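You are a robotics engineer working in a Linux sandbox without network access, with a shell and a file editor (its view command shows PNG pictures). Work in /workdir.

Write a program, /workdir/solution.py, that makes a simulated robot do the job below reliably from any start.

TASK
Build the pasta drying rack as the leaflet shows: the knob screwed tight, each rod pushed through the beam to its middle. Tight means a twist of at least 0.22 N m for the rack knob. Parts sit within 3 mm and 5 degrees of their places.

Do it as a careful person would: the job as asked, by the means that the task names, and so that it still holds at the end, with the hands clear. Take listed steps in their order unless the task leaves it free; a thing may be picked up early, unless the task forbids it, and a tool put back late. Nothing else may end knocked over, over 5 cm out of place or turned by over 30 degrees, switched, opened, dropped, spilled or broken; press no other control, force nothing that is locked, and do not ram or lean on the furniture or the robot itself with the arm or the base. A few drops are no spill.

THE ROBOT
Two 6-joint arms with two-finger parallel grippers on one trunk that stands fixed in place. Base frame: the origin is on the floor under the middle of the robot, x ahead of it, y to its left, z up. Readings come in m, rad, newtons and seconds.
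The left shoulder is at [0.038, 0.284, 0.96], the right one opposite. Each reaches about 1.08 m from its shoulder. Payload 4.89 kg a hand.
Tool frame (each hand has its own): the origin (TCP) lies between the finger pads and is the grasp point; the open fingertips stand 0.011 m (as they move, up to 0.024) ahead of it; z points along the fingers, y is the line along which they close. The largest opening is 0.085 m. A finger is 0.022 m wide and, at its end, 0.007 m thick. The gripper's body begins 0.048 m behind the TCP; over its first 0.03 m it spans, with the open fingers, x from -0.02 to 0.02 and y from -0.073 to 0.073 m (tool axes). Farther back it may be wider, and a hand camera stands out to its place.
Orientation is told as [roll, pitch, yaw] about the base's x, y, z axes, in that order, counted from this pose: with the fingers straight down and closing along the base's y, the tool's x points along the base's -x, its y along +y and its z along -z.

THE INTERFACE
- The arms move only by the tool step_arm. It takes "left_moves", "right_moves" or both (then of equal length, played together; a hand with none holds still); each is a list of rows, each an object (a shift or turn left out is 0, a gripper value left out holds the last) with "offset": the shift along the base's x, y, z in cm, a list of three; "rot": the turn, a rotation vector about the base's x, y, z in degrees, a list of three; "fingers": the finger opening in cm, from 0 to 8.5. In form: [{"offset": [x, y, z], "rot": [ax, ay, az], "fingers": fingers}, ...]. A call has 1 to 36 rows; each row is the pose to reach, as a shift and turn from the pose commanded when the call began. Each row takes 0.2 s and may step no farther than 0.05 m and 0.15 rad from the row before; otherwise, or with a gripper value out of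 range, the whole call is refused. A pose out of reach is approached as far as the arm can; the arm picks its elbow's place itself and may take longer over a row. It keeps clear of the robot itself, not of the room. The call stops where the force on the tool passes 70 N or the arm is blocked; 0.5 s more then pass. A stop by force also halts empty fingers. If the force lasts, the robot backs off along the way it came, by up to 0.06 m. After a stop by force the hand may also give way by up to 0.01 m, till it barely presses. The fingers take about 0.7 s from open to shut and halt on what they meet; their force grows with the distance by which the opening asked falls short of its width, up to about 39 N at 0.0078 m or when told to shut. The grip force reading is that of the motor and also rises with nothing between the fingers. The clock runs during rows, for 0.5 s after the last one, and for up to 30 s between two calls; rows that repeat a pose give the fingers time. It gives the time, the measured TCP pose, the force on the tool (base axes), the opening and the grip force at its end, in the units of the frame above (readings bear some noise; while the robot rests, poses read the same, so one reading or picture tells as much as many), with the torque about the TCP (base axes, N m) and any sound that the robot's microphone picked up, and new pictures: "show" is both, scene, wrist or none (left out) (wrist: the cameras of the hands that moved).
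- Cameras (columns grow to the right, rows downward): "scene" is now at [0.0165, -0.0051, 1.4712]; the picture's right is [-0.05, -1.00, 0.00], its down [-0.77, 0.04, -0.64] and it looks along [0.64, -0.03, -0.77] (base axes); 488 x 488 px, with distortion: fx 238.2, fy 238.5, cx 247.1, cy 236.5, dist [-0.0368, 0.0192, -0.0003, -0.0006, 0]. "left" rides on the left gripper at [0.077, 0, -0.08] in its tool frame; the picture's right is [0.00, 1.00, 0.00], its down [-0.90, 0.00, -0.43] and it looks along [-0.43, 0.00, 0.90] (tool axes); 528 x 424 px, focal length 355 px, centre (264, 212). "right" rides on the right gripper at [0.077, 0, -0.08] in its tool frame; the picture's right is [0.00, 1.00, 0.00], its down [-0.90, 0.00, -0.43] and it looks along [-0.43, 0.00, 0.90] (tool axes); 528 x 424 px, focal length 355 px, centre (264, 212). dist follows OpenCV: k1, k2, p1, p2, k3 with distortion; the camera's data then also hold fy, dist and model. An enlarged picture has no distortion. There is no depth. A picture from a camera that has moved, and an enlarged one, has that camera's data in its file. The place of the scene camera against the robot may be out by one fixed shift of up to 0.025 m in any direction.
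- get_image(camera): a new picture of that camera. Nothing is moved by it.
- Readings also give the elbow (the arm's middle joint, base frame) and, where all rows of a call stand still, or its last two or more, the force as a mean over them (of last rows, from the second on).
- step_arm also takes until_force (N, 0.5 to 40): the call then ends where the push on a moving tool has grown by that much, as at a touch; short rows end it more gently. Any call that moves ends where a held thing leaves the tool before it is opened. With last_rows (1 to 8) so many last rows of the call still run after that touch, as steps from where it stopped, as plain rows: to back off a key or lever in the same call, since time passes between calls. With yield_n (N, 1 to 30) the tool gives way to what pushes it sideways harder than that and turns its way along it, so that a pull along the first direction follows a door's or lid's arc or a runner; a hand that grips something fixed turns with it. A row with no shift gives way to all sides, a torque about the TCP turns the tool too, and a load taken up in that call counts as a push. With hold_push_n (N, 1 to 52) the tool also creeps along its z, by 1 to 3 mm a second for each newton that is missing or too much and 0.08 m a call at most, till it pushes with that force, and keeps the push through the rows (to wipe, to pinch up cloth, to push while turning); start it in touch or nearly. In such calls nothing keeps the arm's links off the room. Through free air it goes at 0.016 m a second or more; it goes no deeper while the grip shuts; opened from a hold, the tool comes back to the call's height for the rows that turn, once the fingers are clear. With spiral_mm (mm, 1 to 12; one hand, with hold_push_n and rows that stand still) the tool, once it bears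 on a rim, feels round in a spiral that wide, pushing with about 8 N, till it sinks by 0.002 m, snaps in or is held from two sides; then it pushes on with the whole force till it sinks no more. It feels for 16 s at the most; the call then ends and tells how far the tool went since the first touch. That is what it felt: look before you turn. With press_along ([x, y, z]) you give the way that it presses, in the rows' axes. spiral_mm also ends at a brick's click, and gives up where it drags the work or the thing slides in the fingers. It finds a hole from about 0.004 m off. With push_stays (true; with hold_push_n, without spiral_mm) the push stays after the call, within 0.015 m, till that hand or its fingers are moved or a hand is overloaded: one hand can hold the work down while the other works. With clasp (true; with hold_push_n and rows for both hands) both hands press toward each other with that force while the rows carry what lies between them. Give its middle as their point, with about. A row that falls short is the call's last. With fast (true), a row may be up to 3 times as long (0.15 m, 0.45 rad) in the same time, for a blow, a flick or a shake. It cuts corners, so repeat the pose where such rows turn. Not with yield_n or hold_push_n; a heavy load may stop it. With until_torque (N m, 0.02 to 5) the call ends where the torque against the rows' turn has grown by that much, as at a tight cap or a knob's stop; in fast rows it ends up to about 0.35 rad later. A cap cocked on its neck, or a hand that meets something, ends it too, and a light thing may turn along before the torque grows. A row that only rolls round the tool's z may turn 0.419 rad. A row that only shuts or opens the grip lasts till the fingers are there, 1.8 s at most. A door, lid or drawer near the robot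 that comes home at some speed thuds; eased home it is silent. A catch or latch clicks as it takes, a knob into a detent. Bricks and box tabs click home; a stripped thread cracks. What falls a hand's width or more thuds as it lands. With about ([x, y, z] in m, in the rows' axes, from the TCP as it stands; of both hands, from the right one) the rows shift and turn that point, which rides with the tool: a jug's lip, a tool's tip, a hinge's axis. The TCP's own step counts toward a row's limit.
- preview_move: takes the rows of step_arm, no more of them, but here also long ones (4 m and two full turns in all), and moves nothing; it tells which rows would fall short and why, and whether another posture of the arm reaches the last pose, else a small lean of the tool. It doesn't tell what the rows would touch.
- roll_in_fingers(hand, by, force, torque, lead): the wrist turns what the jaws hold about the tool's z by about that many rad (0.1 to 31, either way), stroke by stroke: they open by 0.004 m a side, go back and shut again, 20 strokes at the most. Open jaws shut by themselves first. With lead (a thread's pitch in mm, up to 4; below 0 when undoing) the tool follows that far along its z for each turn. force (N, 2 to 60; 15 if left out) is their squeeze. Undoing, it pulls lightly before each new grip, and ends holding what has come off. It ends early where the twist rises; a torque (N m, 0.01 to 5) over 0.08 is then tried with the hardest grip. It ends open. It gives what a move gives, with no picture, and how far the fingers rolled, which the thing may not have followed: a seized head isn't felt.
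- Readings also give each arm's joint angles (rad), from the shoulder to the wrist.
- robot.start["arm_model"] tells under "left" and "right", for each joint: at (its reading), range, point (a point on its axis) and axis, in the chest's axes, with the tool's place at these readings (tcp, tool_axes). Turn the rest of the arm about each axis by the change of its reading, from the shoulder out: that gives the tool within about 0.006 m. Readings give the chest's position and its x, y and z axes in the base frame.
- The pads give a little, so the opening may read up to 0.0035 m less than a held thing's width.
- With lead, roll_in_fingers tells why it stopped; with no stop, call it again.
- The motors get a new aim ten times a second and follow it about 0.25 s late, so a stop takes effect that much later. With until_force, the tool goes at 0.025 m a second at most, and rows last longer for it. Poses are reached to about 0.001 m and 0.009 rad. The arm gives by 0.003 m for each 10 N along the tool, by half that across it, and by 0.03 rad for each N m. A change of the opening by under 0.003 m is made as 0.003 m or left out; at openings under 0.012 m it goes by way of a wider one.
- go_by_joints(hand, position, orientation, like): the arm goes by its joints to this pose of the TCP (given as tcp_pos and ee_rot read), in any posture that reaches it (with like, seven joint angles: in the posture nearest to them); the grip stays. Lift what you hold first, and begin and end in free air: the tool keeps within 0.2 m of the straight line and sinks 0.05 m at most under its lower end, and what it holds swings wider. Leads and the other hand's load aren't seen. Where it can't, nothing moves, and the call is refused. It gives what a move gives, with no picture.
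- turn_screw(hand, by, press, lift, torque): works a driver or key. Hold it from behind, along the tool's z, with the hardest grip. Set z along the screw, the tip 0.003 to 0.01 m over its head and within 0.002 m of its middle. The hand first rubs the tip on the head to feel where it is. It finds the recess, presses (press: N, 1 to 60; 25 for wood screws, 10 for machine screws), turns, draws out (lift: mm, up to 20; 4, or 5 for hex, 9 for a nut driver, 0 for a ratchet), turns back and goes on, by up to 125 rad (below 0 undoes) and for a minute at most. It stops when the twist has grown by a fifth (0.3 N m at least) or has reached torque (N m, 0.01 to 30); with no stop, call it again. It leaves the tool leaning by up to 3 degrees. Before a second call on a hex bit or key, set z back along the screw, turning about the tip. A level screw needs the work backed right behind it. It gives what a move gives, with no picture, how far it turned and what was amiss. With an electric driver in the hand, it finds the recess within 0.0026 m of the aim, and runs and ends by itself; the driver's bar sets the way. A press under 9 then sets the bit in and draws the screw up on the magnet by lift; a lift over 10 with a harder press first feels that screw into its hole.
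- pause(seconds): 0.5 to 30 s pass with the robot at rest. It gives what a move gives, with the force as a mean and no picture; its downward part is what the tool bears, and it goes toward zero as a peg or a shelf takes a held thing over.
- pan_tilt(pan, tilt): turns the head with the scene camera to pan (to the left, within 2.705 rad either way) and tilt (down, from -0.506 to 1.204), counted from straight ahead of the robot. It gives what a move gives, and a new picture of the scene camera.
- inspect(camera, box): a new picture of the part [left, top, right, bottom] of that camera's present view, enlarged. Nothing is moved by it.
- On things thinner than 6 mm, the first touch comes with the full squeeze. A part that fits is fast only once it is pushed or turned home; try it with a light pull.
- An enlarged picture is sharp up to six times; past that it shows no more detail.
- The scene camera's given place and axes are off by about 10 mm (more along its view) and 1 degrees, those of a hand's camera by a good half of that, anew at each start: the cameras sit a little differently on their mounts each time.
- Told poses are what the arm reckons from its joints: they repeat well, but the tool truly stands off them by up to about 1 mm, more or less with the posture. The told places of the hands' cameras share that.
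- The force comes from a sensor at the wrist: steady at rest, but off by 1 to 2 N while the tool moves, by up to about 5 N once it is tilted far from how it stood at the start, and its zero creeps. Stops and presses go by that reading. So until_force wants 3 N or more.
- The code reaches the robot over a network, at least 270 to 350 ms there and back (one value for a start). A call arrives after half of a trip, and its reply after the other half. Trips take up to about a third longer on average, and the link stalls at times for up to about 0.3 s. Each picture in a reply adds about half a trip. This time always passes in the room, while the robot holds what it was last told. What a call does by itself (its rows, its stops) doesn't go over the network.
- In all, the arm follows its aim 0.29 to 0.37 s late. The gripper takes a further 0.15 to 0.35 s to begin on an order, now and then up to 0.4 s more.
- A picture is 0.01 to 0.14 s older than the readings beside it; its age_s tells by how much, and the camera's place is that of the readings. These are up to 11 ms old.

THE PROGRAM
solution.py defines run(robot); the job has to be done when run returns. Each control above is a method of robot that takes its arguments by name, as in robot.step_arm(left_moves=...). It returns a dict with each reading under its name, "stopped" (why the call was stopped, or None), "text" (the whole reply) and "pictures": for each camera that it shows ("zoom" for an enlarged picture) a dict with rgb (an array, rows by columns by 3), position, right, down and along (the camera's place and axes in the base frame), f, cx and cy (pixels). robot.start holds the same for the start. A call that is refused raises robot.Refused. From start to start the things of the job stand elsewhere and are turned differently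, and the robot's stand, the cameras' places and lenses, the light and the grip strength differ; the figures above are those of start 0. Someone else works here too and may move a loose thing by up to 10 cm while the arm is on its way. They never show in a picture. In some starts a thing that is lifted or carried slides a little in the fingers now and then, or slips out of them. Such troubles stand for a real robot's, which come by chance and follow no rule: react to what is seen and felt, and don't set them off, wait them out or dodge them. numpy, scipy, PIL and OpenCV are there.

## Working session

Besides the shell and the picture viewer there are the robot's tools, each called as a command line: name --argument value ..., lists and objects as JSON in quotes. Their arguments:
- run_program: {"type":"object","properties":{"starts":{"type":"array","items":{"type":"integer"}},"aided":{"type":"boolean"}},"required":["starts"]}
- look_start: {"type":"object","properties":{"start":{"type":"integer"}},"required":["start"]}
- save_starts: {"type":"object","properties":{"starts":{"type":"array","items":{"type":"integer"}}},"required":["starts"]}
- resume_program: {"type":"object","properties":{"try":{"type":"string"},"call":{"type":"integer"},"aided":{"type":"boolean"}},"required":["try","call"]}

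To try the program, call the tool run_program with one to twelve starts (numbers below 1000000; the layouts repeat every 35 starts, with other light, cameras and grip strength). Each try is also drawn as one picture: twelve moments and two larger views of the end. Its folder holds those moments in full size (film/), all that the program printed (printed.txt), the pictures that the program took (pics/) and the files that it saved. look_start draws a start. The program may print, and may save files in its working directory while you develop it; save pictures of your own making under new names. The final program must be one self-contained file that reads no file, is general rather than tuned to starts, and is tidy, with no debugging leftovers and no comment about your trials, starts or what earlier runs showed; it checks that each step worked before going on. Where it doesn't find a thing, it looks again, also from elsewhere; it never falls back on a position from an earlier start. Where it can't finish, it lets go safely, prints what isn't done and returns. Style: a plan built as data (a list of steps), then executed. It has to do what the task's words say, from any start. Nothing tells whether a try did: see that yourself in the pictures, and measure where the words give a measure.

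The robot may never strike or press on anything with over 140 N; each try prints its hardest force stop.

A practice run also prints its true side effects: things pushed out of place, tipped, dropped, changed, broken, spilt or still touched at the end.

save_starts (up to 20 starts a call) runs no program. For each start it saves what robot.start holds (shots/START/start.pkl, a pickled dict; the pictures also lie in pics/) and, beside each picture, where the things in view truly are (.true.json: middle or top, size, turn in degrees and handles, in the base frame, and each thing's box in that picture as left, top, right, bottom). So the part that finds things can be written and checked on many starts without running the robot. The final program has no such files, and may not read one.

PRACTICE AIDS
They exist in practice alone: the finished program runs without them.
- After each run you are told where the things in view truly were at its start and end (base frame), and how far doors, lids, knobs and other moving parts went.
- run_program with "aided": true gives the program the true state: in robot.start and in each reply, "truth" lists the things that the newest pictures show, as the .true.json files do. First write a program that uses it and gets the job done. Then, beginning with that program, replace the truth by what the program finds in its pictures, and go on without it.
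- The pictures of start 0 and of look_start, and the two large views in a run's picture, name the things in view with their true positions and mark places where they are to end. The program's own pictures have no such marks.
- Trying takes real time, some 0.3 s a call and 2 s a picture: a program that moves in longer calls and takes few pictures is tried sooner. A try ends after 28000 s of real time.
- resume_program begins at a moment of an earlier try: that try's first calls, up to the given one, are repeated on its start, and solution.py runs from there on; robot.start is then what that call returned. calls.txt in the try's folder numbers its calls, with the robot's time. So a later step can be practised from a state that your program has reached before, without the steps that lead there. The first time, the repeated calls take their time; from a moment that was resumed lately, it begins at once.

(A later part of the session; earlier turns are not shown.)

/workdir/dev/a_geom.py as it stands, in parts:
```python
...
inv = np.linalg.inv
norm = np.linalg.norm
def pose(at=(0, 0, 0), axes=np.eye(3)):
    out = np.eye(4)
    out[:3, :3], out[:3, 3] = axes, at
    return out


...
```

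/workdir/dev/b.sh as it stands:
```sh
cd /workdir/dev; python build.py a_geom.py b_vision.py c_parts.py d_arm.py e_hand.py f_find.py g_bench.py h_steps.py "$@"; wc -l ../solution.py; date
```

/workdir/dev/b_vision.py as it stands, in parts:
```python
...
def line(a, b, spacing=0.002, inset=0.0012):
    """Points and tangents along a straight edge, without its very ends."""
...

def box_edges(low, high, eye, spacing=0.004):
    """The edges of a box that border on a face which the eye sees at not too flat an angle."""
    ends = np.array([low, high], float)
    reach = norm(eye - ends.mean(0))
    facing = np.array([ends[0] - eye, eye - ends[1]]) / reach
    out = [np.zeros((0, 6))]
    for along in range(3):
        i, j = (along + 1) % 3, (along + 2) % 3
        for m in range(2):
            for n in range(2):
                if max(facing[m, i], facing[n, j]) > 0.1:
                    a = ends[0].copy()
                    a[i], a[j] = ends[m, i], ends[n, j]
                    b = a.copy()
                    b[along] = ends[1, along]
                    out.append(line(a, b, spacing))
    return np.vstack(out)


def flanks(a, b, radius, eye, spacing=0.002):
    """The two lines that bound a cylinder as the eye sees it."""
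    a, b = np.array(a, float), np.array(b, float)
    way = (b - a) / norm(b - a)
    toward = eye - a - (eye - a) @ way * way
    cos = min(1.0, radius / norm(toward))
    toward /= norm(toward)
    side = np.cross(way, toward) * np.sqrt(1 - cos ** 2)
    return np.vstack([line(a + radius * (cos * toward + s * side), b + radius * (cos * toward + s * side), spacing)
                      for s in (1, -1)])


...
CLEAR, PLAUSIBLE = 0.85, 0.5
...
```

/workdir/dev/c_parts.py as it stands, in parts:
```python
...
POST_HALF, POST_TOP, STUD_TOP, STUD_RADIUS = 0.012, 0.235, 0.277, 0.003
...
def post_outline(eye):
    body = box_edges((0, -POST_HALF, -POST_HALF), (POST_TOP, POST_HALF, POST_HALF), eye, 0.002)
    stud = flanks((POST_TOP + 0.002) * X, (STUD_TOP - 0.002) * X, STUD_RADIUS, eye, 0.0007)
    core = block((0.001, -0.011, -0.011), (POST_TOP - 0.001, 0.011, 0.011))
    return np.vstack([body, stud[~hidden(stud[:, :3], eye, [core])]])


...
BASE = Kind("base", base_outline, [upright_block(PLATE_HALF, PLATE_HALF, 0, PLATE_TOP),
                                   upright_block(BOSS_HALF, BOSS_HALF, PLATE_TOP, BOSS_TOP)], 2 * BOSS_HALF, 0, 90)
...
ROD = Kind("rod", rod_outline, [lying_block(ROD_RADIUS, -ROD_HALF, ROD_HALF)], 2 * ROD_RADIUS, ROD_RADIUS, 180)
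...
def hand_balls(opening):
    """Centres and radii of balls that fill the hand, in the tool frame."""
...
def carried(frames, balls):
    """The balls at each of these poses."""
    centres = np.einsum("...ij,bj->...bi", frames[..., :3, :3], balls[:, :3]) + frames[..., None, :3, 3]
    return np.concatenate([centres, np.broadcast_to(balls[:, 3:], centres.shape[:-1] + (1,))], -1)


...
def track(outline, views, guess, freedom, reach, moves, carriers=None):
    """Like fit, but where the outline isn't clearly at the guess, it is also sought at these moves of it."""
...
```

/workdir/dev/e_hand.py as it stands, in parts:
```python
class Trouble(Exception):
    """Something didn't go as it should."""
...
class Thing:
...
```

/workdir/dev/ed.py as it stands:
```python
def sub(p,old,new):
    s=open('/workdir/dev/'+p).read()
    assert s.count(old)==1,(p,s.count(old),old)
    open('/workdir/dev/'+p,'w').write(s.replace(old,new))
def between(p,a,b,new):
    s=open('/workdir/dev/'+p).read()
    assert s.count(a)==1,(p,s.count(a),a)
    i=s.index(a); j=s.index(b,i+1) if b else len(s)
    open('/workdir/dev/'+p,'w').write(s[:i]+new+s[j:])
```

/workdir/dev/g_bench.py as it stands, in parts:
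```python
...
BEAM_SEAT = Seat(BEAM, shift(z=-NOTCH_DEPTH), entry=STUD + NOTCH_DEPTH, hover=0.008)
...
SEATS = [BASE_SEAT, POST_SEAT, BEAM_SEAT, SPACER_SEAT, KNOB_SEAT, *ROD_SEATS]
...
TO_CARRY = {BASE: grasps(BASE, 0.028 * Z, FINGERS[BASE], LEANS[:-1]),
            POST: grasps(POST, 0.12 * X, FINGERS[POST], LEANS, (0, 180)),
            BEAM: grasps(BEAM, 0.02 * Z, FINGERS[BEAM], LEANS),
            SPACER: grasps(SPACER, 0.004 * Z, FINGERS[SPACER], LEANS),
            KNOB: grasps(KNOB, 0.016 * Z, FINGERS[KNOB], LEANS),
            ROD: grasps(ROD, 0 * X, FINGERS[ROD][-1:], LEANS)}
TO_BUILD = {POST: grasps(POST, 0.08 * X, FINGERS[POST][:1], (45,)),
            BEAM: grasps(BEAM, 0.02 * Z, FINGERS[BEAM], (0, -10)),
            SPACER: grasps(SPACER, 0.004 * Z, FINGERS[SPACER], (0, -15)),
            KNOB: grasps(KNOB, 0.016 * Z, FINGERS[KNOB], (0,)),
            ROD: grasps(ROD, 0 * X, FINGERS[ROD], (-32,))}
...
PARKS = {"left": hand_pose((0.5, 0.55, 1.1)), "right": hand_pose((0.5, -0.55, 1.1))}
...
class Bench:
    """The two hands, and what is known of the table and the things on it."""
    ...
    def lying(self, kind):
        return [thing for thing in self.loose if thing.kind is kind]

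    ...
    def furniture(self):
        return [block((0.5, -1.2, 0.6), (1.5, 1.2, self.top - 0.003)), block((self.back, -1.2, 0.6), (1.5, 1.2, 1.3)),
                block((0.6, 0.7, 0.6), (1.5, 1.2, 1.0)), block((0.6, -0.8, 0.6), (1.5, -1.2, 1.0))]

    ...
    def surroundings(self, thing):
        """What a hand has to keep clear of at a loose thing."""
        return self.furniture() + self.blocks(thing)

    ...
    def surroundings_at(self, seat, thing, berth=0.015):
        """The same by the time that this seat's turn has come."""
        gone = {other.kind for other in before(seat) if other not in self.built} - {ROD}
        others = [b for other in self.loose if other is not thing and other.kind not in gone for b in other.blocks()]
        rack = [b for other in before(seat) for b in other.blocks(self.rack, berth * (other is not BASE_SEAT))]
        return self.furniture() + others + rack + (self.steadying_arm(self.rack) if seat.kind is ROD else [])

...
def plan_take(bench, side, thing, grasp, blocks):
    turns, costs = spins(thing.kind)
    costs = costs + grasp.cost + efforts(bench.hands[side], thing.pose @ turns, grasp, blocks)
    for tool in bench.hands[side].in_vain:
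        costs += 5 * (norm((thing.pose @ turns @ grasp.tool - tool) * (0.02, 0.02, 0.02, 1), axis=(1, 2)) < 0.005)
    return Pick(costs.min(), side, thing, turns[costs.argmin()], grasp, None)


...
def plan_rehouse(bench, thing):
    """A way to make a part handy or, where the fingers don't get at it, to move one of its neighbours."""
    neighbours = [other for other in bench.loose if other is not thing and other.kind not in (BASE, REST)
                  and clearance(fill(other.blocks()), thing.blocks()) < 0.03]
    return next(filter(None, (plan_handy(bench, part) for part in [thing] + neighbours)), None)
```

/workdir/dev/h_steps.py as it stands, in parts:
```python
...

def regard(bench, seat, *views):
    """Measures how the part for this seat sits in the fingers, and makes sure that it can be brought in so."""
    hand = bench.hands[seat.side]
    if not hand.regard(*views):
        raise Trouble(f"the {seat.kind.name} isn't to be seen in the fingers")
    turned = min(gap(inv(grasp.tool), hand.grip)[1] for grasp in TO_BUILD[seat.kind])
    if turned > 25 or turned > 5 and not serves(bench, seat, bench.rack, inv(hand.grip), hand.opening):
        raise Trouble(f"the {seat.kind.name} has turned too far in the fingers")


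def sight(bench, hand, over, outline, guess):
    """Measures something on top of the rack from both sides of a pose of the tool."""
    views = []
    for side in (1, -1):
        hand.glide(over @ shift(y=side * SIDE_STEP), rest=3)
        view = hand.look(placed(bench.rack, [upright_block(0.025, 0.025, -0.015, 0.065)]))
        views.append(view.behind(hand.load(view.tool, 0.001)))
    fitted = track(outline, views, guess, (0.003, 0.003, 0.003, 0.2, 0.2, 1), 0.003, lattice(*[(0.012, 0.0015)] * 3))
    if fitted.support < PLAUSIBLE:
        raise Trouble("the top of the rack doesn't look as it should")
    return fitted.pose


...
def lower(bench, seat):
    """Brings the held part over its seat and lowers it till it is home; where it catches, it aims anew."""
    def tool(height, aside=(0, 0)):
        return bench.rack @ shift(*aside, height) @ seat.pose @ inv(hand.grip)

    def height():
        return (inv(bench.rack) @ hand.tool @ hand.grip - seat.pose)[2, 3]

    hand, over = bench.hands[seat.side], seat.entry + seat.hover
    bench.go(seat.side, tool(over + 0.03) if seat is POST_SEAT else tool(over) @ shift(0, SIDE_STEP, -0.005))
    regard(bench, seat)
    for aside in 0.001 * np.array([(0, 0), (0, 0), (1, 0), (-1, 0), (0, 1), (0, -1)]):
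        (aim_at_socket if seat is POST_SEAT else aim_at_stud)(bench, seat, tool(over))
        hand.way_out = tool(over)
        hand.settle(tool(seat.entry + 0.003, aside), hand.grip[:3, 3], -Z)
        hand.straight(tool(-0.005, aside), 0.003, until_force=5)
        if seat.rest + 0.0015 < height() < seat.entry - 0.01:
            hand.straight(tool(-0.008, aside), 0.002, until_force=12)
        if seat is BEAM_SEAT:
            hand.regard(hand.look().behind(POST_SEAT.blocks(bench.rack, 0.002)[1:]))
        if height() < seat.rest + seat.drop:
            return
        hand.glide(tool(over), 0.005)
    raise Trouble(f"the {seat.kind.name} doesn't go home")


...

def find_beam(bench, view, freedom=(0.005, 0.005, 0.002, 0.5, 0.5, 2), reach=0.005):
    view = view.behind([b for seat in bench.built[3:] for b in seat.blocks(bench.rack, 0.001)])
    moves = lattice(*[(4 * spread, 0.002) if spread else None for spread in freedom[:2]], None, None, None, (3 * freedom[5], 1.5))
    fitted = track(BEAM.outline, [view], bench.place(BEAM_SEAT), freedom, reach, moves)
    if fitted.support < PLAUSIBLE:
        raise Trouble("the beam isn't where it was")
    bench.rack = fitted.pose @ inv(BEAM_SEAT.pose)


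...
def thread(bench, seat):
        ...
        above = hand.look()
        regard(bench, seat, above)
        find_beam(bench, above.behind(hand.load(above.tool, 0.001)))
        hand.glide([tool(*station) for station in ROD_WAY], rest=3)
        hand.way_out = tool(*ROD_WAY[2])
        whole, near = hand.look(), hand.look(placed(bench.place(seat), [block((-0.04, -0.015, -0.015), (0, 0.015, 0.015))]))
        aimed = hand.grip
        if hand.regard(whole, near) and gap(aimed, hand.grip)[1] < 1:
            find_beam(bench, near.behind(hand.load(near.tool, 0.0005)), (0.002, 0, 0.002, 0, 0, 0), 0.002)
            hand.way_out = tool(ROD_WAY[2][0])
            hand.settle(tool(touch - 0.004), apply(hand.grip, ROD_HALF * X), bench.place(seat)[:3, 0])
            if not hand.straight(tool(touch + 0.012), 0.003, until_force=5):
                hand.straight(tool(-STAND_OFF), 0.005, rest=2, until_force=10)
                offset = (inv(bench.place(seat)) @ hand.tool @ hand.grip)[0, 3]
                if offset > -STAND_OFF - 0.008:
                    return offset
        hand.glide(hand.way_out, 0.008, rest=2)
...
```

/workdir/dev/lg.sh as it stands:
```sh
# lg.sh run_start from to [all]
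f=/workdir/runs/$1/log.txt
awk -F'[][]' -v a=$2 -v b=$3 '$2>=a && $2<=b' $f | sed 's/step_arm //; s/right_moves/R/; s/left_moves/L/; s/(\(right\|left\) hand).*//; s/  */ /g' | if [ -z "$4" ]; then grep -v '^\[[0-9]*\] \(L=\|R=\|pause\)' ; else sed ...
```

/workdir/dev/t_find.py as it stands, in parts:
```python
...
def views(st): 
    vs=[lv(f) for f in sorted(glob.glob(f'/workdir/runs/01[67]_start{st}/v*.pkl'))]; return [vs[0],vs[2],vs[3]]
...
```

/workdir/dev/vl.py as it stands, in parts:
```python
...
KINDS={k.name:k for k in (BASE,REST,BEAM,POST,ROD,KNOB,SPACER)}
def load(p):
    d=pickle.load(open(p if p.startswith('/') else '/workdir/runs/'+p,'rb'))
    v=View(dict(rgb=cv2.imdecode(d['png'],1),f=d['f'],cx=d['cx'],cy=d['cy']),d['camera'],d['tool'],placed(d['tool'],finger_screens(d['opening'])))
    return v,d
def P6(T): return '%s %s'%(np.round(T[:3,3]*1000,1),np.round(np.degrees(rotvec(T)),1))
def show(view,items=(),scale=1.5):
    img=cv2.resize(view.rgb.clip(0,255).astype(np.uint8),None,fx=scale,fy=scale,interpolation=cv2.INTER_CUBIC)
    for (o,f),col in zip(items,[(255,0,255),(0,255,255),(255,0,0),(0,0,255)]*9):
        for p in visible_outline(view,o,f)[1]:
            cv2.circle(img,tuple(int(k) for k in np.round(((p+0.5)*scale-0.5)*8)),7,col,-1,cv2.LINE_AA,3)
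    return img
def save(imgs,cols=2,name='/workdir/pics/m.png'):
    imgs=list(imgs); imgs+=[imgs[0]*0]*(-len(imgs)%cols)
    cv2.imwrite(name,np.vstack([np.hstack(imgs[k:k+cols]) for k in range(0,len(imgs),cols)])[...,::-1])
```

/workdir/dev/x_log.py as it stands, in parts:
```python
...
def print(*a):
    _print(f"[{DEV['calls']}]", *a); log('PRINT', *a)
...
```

View /workdir/pics/m.png

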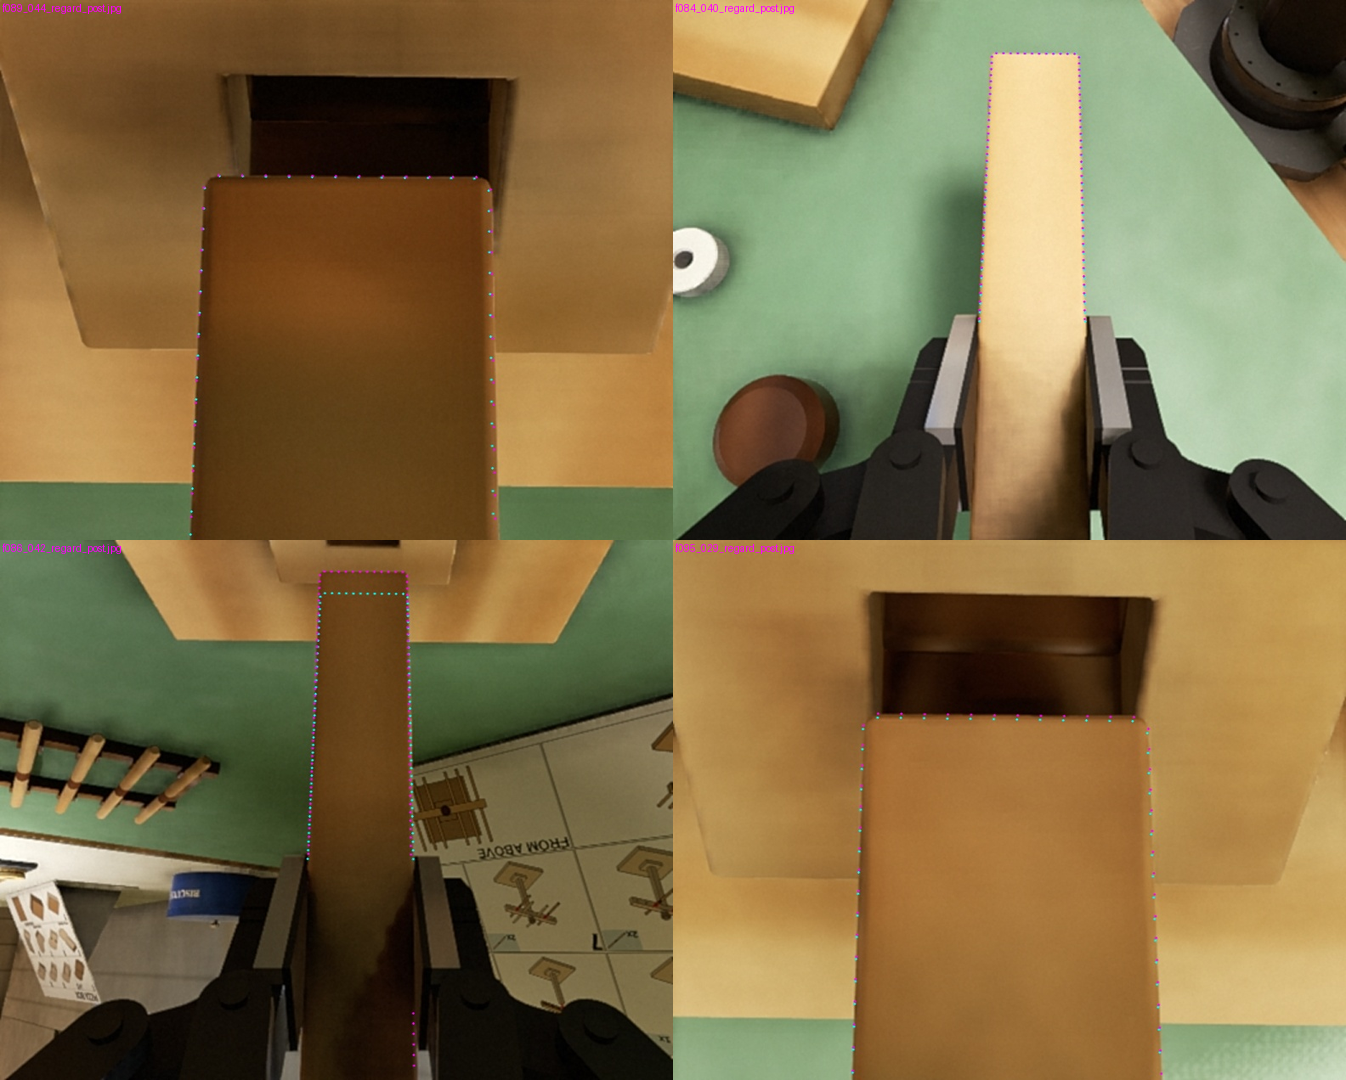

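```bash
cd /workdir && cat dev/ed.py && cat > /tmp/e1.py <<'E'
import sys; sys.path.insert(0,'/workdir/dev')
from ed import *
between('b_vision.py','def box_edges(','def flanks(','''def box_edges(low, high, eye, spacing, bevel=0.0):
    """The edges of a box, rounded by the bevel, that border on a face which the eye sees at not too flat an angle."""
    ends = np.array([low, high], float)
    facing = np.array([ends[0] - eye, eye - ends[1]]) / norm(eye - ends.mean(0))
    out = [np.zeros((0, 6))]
    for along, m, n in product(range(3), (0, 1), (0, 1)):
        i, j = (along + 1) % 3, (along + 2) % 3
        u, v = facing[m, i], facing[n, j]
        if max(u, v) > 0.1:
            crest = np.abs([v, u]) / np.hypot(u, v) if u * v < 0 else np.sqrt([0.5, 0.5])
            edge = ends.copy()
            edge[:, [i, j]] = (ends[m, i], ends[n, j]) - bevel * (1 - crest) * (2 * m - 1, 2 * n - 1)
            out.append(line(*edge, spacing))
    return np.vstack(out)


''')
sub('c_parts.py','(POST_TOP, POST_HALF, POST_HALF), eye, 0.002)','(POST_TOP, POST_HALF, POST_HALF), eye, 0.002, 0.0009)')
sub('h_steps.py','''    regard(bench, seat, *views)
    fitted = track(BASE''','''    regard(bench, seat, views[1])
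    fitted = track(BASE''')
sub('h_steps.py','[(0, 0), (0, 0), (1, 0), (-1, 0), (0, 1), (0, -1)]','[(0, 0), (0, 0), (1, 0), (-1, 0), (0, 1), (0, -1), (2, 0), (-2, 0)]')
sub('h_steps.py','''    if fitted.support < PLAUSIBLE:
        raise Trouble("the beam isn't where it was")
    bench.rack = fitted.pose @ inv(BEAM_SEAT.pose)
''','''    if fitted.support > PLAUSIBLE:
        bench.rack = fitted.pose @ inv(BEAM_SEAT.pose)
    elif fitted.count > least:
        raise Trouble("the beam isn't where it was")
''')
sub('h_steps.py','''freedom=(0.005, 0.005, 0.002, 0.5, 0.5, 2), reach=0.005):
''','''freedom=(0.005, 0.005, 0.002, 0.5, 0.5, 2), reach=0.005, least=-1):
    """Measures where the rack stands. A view with no more than the least count of points on the beam is passed over."""
''')
sub('h_steps.py','(0.002, 0, 0.002, 0, 0, 0), 0.002)','(0.002, 0, 0.002, 0, 0, 0), 0.002, 20)')
E
python /tmp/e1.py; cd dev; W=200 sh lg.sh 024_start54 236 256 | cut -c1-600;  W=700 sh lg.sh 024_start54 390 408; W=200 sh lg.sh 024_start47 30 52; cd ..; python - <<'E'
import sys; sys.path.insert(0,'/workdir/dev')
from vl import *
fs=sorted(glob.glob('/workdir/runs/024_start54/v4[0]*.pkl'))[:2]+sorted(glob.glob('/workdir/runs/024_start47/v05[01].pkl'))
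print(fs)
save([show(load(f)[0],scale=1.25) for f in fs])
E
```

```text
def sub(p,old,new):
    s=open('/workdir/dev/'+p).read()
    assert s.count(old)==1,(p,s.count(old),old)
    open('/workdir/dev/'+p,'w').write(s.replace(old,new))
def between(p,a,b,new):
    s=open('/workdir/dev/'+p).read()
    assert s.count(a)==1,(p,s.count(a),a)
    i=s.index(a); j=s.index(b,i+1) if b else len(s)
    open('/workdir/dev/'+p,'w').write(s[:i]+new+s[j:])
[236] fit f236_072_locate_rod S 0.99 W 0.99 154 moved mm [0.7 1. 0.6] deg [ 0. 0.1 -0.1] at [ 0.802 -0.3702 0.757 ] 88.1
[240] TRUE drying rod [0.802, -0.371, 0.816] -2.0 90
[241] fit f241_074_regard_rod S 0.97 W 0.96 122 moved mm [ 0.4 0. -0.6] deg [-0. -0.1 -0. ]
[242] TRUE drying rod [0.891, -0.109, 0.745] -108.0 90
[242] PRINT push the second inner rod to its middle: the rod slipped out of the fingers
[242] STEP free the hands t 722.1
[245] STEP find the parts t 727.0
[254] stock top 0.7394 missing [] rod rest [ 0.78 -0.37 0.739] 87; rod [ 0.762 -0.369 0.756] 88; rod [ 0.722 -0.368 0.756] 88; rod [ 0.892 -0.109 0.744] 162; rod [ 0.682 -0.367 0.756] 88; rod [ 0.883 
[254] STEP choose a site for the rack t 749.9
[254] STEP clear the site t 749.9
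[254] STEP set the base on the site t 749.9
[254] STEP lay the parts ready t 749.9
[254] STEP push the second inner rod to its middle t 749.9
[256] fit f256_075_find_beam_beam S 0.98 W 0.97 119 moved mm [ 1.2 -1.3 1.7] deg [-0. -0.2 -0.1] at [0.76 0.0577 0.9763] -44.9
[396] fit f396_128_find_beam_beam S 0.96 W 0.95 172 moved mm [-0.1 0.3 -0.1] deg [-0.2 -0. -0. ] at [0.762 0.0614 0.9737] -45.2
[396] rod offset 0.1
[396] STEP push the second outer rod to its middle t 1093.7
[396] PRINT push the second outer rod to its middle: neither hand can move the rod
[396] STEP free the hands t 1093.7
[397] TRUE rack beam [0.762, 0.062, 0.99] -45.0 0
[397] TRUE spacer ring [0.762, 0.062, 1.009] -26.0 0
[397] TRUE drying rod [0.847, -0.022, 0.991] 135.0 90
[397] TRUE drying rod [0.735, 0.091, 0.992] 136.0 90
[397] TRUE drying rod [0.706, 0.119, 0.992] 135.0 90
[397] TRUE rack knob [0.763, 0.062, 1.027] 23.0 0
[399] STEP find the parts t 1101.8
[408] stock top 0.7394 missing [] rod rest [ 0.78 -0.37 0.739] 87; rod [ 0.892 -0.109 0.744] 162;
[408] STEP choose a site for the rack t 1125.2
[408] STEP clear the site t 1125.2
[408] STEP set the base on the site t 1125.2
[408] STEP lay the parts ready t 1125.2
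[408] STEP push the second outer rod to its middle t 1125.2
[408] PRINT push the second outer rod to its middle: neither hand can move the rod
[408] STEP free the hands t 1125.2
[408] STEP find the parts t 1125.2
[31] fit f031_001_locate_base S 0.90 W 0.89 258 moved mm [ 1.3 -1.7 -0.8] deg [ 0. 0. -0.] at [ 0.9068 -0.0204 0.7379] 89.1
[31] STEP choose a site for the rack t 78.7
[31] STEP clear the site t 78.7
[33] take beam left cost 2.5 opening 0.045 spin mm [0. 0. 0.] deg [ 0. 0. 180.] goal mm [830. 420. 737.9] deg [ 0. 0. 15.]
[35] fit f035_002_locate_beam S 1.00 W 1.00 184 moved mm [ 0.5 -0.6 2.8] deg [ 0. 0. -0.] at [0.6513 0.0473 0.7407] 88.3
[39] TRUE rack beam [0.652, 0.047, 0.815] -92.0 0
[40] fit f040_004_regard_beam S 1.00 W 1.00 85 moved mm [-0.2 -0. 0.2] deg [ 0. -0.2 -0.1]
[41] TRUE rack beam [0.703, 0.096, 0.753] -71.0 90
[41] PRINT clear the site: the beam slipped out of the fingers
[41] STEP free the hands t 105.8
[41] STEP find the parts t 105.8
[49] stock top 0.7379 missing [] base [ 0.905 -0.021 0.738] 89; rod rest [ 0.826 -0.368 0.738] 106; beam [0.703 0.096 0.738] 108; post [0.749 0.135 0.75 ] 0; rod [ 0.771 -0.385 0.755] 106; rod [ 0.809
[49] STEP choose a site for the rack t 128.0
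[49] STEP clear the site t 128.0
[49] take beam left cost 2.1 opening 0.045 spin mm [0. 0. 0.] deg [ 0. 0. 180.] goal mm [830. 420. 737.9] deg [ 0. 0. 15.]
[51] fit f051_005_locate_beam S 0.85 W 0.20 164 moved mm [29.9 1.8 20.3] deg [0. 0. 0.] at [0.6915 0.1236 0.7582] 108.7
[51] PRINT clear the site: the beam isn't where it lay
[51] STEP free the hands t 137.1
[51] STEP find the parts t 137.1
['/workdir/runs/024_start54/v403.pkl', '/workdir/runs/024_start54/v406.pkl', '/workdir/runs/024_start47/v051.pkl']
```

View /workdir/pics/m.png

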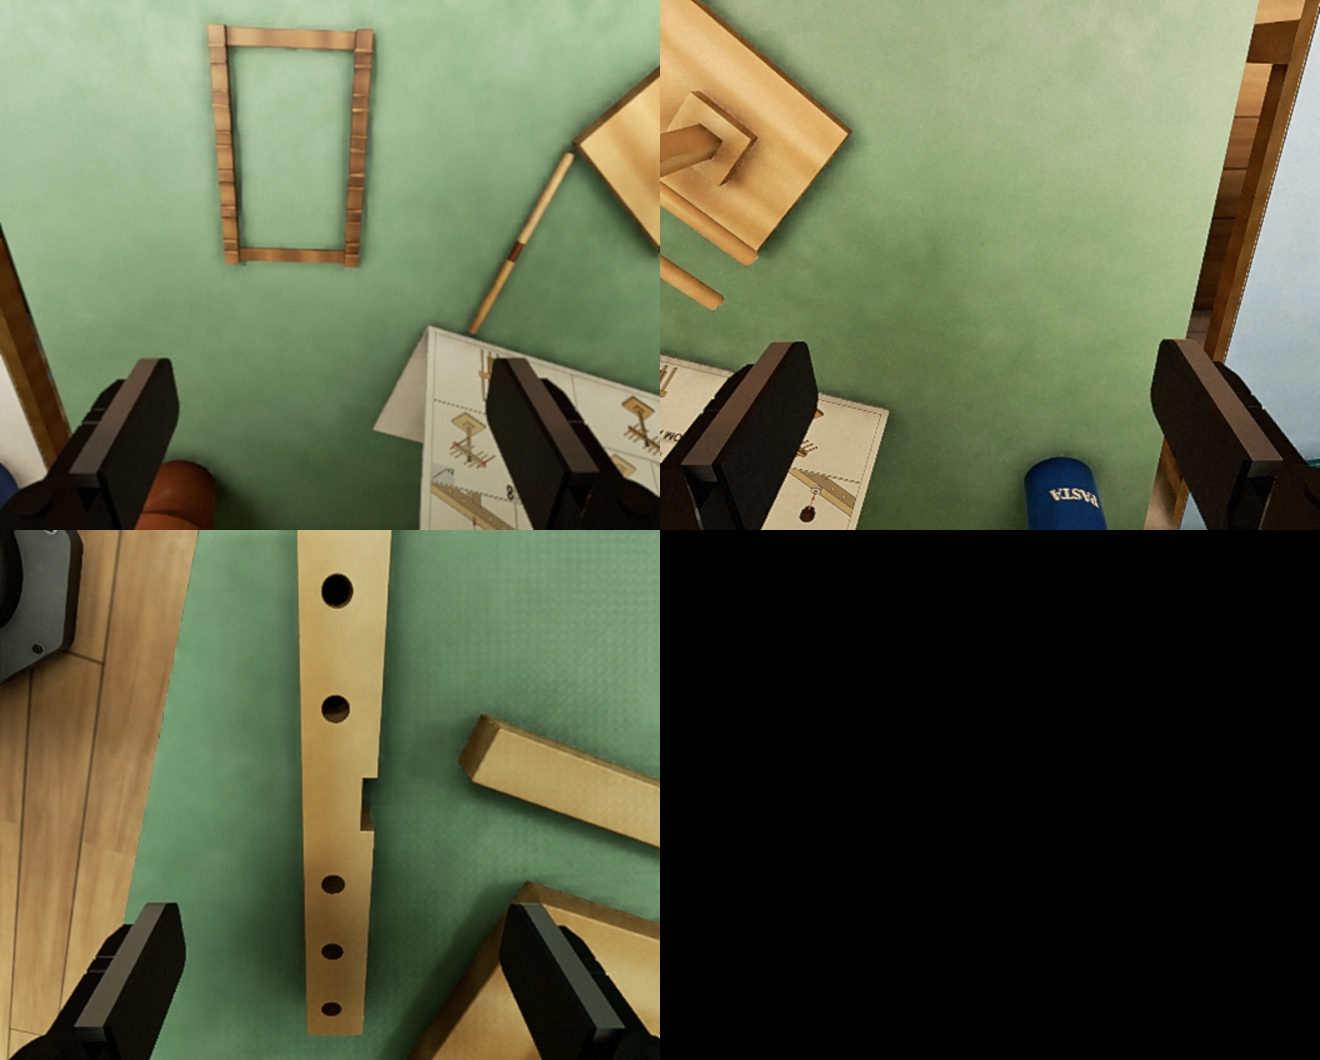

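```bash
cd /workdir && cat >> dev/vl.py <<'E'
def bench_at(p):
    st=pickle.load(open('/workdir/runs/'+p,'rb'))
    class R: start=st['readings']
    b=Bench(R); b.top,b.edges,b.back,b.rack=(st[k] for k in('top','edges','back','rack'))
    b.built,b.loose=[SEATS[k] for k in st['built']],[Thing(KINDS[n],q) for n,q in st['loose']]
    for s,h in b.hands.items():
        h.__dict__.update(st['hands'][s]); h.held=KINDS.get(h.held)
    return b
E
cat > /tmp/t.py <<'E'
import sys; sys.path.insert(0,'/workdir/dev')
from vl import *
for ck in ('024_start54/ck254.pkl','024_start54/ck408.pkl'):
    b=bench_at(ck); rod=min(b.lying(ROD),key=lambda t:t.pose[2,3]); print(ck,rod.pose[:3,3],b.back,len(b.built))
    blocks = b.surroundings(rod) + [x for seat in b.built[1:] for x in seat.blocks(b.rack, 0.015)]
    for side in PARKS:
        print(side,[round(plan_take(b,side,rod,g,blocks).cost,1) for g in TO_CARRY[ROD]], 'furniture only',[round(plan_take(b,side,rod,g,b.furniture()).cost,1) for g in TO_CARRY[ROD]])
    seat=next(s for s in SEATS if s not in b.built)
    print([round(plan_take(b,'right',rod,g,b.surroundings_at(seat,rod)).cost,1) for g in TO_BUILD[ROD]])
    p=plan_rehouse(b,rod); print(p and (p.side,p.cost,P6(p.goal)))
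    for g in TO_CARRY[ROD][:2]+TO_BUILD[ROD]:
        balls=carried(rod.pose@g.tool,hand_balls(g.opening)); print((balls[:,2]-balls[:,3]).min()-b.top)
E
python /tmp/t.py
```

```text
024_start54/ck254.pkl [ 0.892 -0.109  0.744] 1.06 6
left [np.float64(inf), np.float64(inf), np.float64(inf), np.float64(inf), np.float64(inf), np.float64(inf)] furniture only [np.float64(inf), np.float64(inf), np.float64(1.2), np.float64(inf), np.float64(inf), np.float64(inf)]
right [np.float64(inf), np.float64(inf), np.float64(inf), np.float64(inf), np.float64(inf), np.float64(inf)] furniture only [np.float64(0.4), np.float64(0.8), np.float64(1.3), np.float64(1.5), np.float64(2.2), np.float64(2.9)]
[np.float64(inf), np.float64(inf), np.float64(inf)]
None
0.001137525366490033
0.0011328393032625783
-0.008317342794855076
-0.0037309500394152595
0.001116628125225172
024_start54/ck408.pkl [ 0.892 -0.109  0.744] 1.06 10
left [np.float64(inf), np.float64(inf), np.float64(inf), np.float64(inf), np.float64(inf), np.float64(inf)] furniture only [np.float64(inf), np.float64(inf), np.float64(1.2), np.float64(inf), np.float64(inf), np.float64(inf)]
right [np.float64(inf), np.float64(inf), np.float64(inf), np.float64(inf), np.float64(inf), np.float64(inf)] furniture only [np.float64(0.4), np.float64(0.8), np.float64(1.3), np.float64(1.5), np.float64(2.2), np.float64(2.9)]
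[np.float64(inf), np.float64(inf), np.float64(inf)]
None
0.001137525366490033
0.0011328393032625783
-0.008317342794855076
-0.0037309500394152595
0.001116628125225172
```

```bash
cd /workdir && cat > dev/t_d2.py <<'E'
from vl import *
CASES={0:165,2:163,3:141,9:140,12:148,13:139}
def case(s):
    fs=[f for f in sorted(glob.glob(f'/workdir/runs/021_start{s}/v*.pkl')) if int(f[-7:-4])>CASES[s]]
    vs=[load(f) for f in fs]; tr={}
    for v,d in vs:
        for t in d['truth'] or []:
            k=t['name'] if t['name']!='drying rod' else 'rod%s'%np.round(t['centre'][:2],2)
            tr[k]=t
    return vs,tr
if __name__=='__main__':
    for s in CASES:
        vs,tr=case(s); print(s,len(vs),vs[0][1]['built'],vs[0][1]['rack'][:3,3])
        for k,t in tr.items():
            if not (k.startswith('rod[') and abs(t['centre'][2]-0.757)<0.001 and t['tilt']==90) and k not in('rod rest','rack post','pasta rack base'): print('   ',k,t['centre'],t['yaw'],t['tilt'])
E
cd dev; python t_d2.py
```

```text
0 15 [0, 1] [0.76  0.061 0.98 ]
    rack beam [0.846, 0.264, 0.755] 174.0 0
    spacer ring [0.842, 0.214, 0.744] -180.0 180
    rod[ 0.76 -0.04] [0.755, -0.041, 0.765] -45.0 90
    rod[ 0.84 -0.1 ] [0.841, -0.103, 0.745] 138.0 90
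    rack knob [0.73, 0.155, 0.773] 178.0 180
    leaflet [1.193, -0.003, 0.873] -96.0 0
2 14 [0, 1] [0.821 0.152 0.98 ]
    rack beam [0.891, 0.32, 0.755] -31.0 0
    spacer ring [0.86, 0.001, 0.744] -179.0 180
    rod[0.41 0.07] [0.412, 0.069, 0.005] 122.0 90
    rod[ 0.85 -0.3 ] [0.854, -0.297, 0.758] 78.0 84
    rack knob [0.803, -0.027, 0.753] 37.0 180
    leaflet [1.231, -0.07, 0.873] -81.0 0
3 16 [0, 1] [0.759 0.062 0.98 ]
    rack beam [0.808, 0.356, 0.755] -13.0 0
    spacer ring [0.905, 0.303, 0.744] -42.0 0
    rod[ 0.78 -0.21] [0.782, -0.206, 0.745] -49.0 90
    rod[ 0.88 -0.28] [0.885, -0.278, 0.76] -148.0 83
    rack knob [0.781, 0.148, 0.773] -146.0 0
9 15 [0, 1] [0.761 0.06  0.98 ]
    rack beam [0.835, 0.183, 0.755] -27.0 0
    spacer ring [0.782, 0.114, 0.764] 14.0 0
    rod[ 0.03 -0.41] [0.033, -0.411, 0.005] 131.0 90
    rod[ 0.83 -0.12] [0.827, -0.119, 0.745] -98.0 90
    rack knob [0.805, 0.166, 0.772] -17.0 128
    leaflet [1.205, -0.007, 0.873] -96.0 0
12 14 [0, 1] [0.759 0.058 0.979]
    rack beam [0.846, 0.175, 0.753] -38.0 90
    spacer ring [0.845, 0.174, 0.77] 76.0 0
    rod[ 0.71 -0.05] [0.71, -0.049, 0.762] -64.0 81
    rod[ 0.79 -0.18] [0.789, -0.185, 0.745] -98.0 90
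    rack knob [1.023, 0.022, 0.757] 110.0 160
    leaflet [1.142, -0.149, 0.873] -87.0 0
13 14 [0, 1] [0.762 0.063 0.98 ]
    rack beam [0.94, 0.32, 0.753] 65.0 90
    rod[ 0.8  -0.16] [0.795, -0.16, 0.745] -99.0 90
    rod[ 0.77 -0.08] [0.769, -0.08, 0.745] -93.0 90
    rack knob [0.92, 0.419, 0.753] 23.0 180
    spacer ring [0.648, 0.309, 0.744] 104.0 0
    leaflet [1.134, -0.024, 0.873] -94.0 0
```

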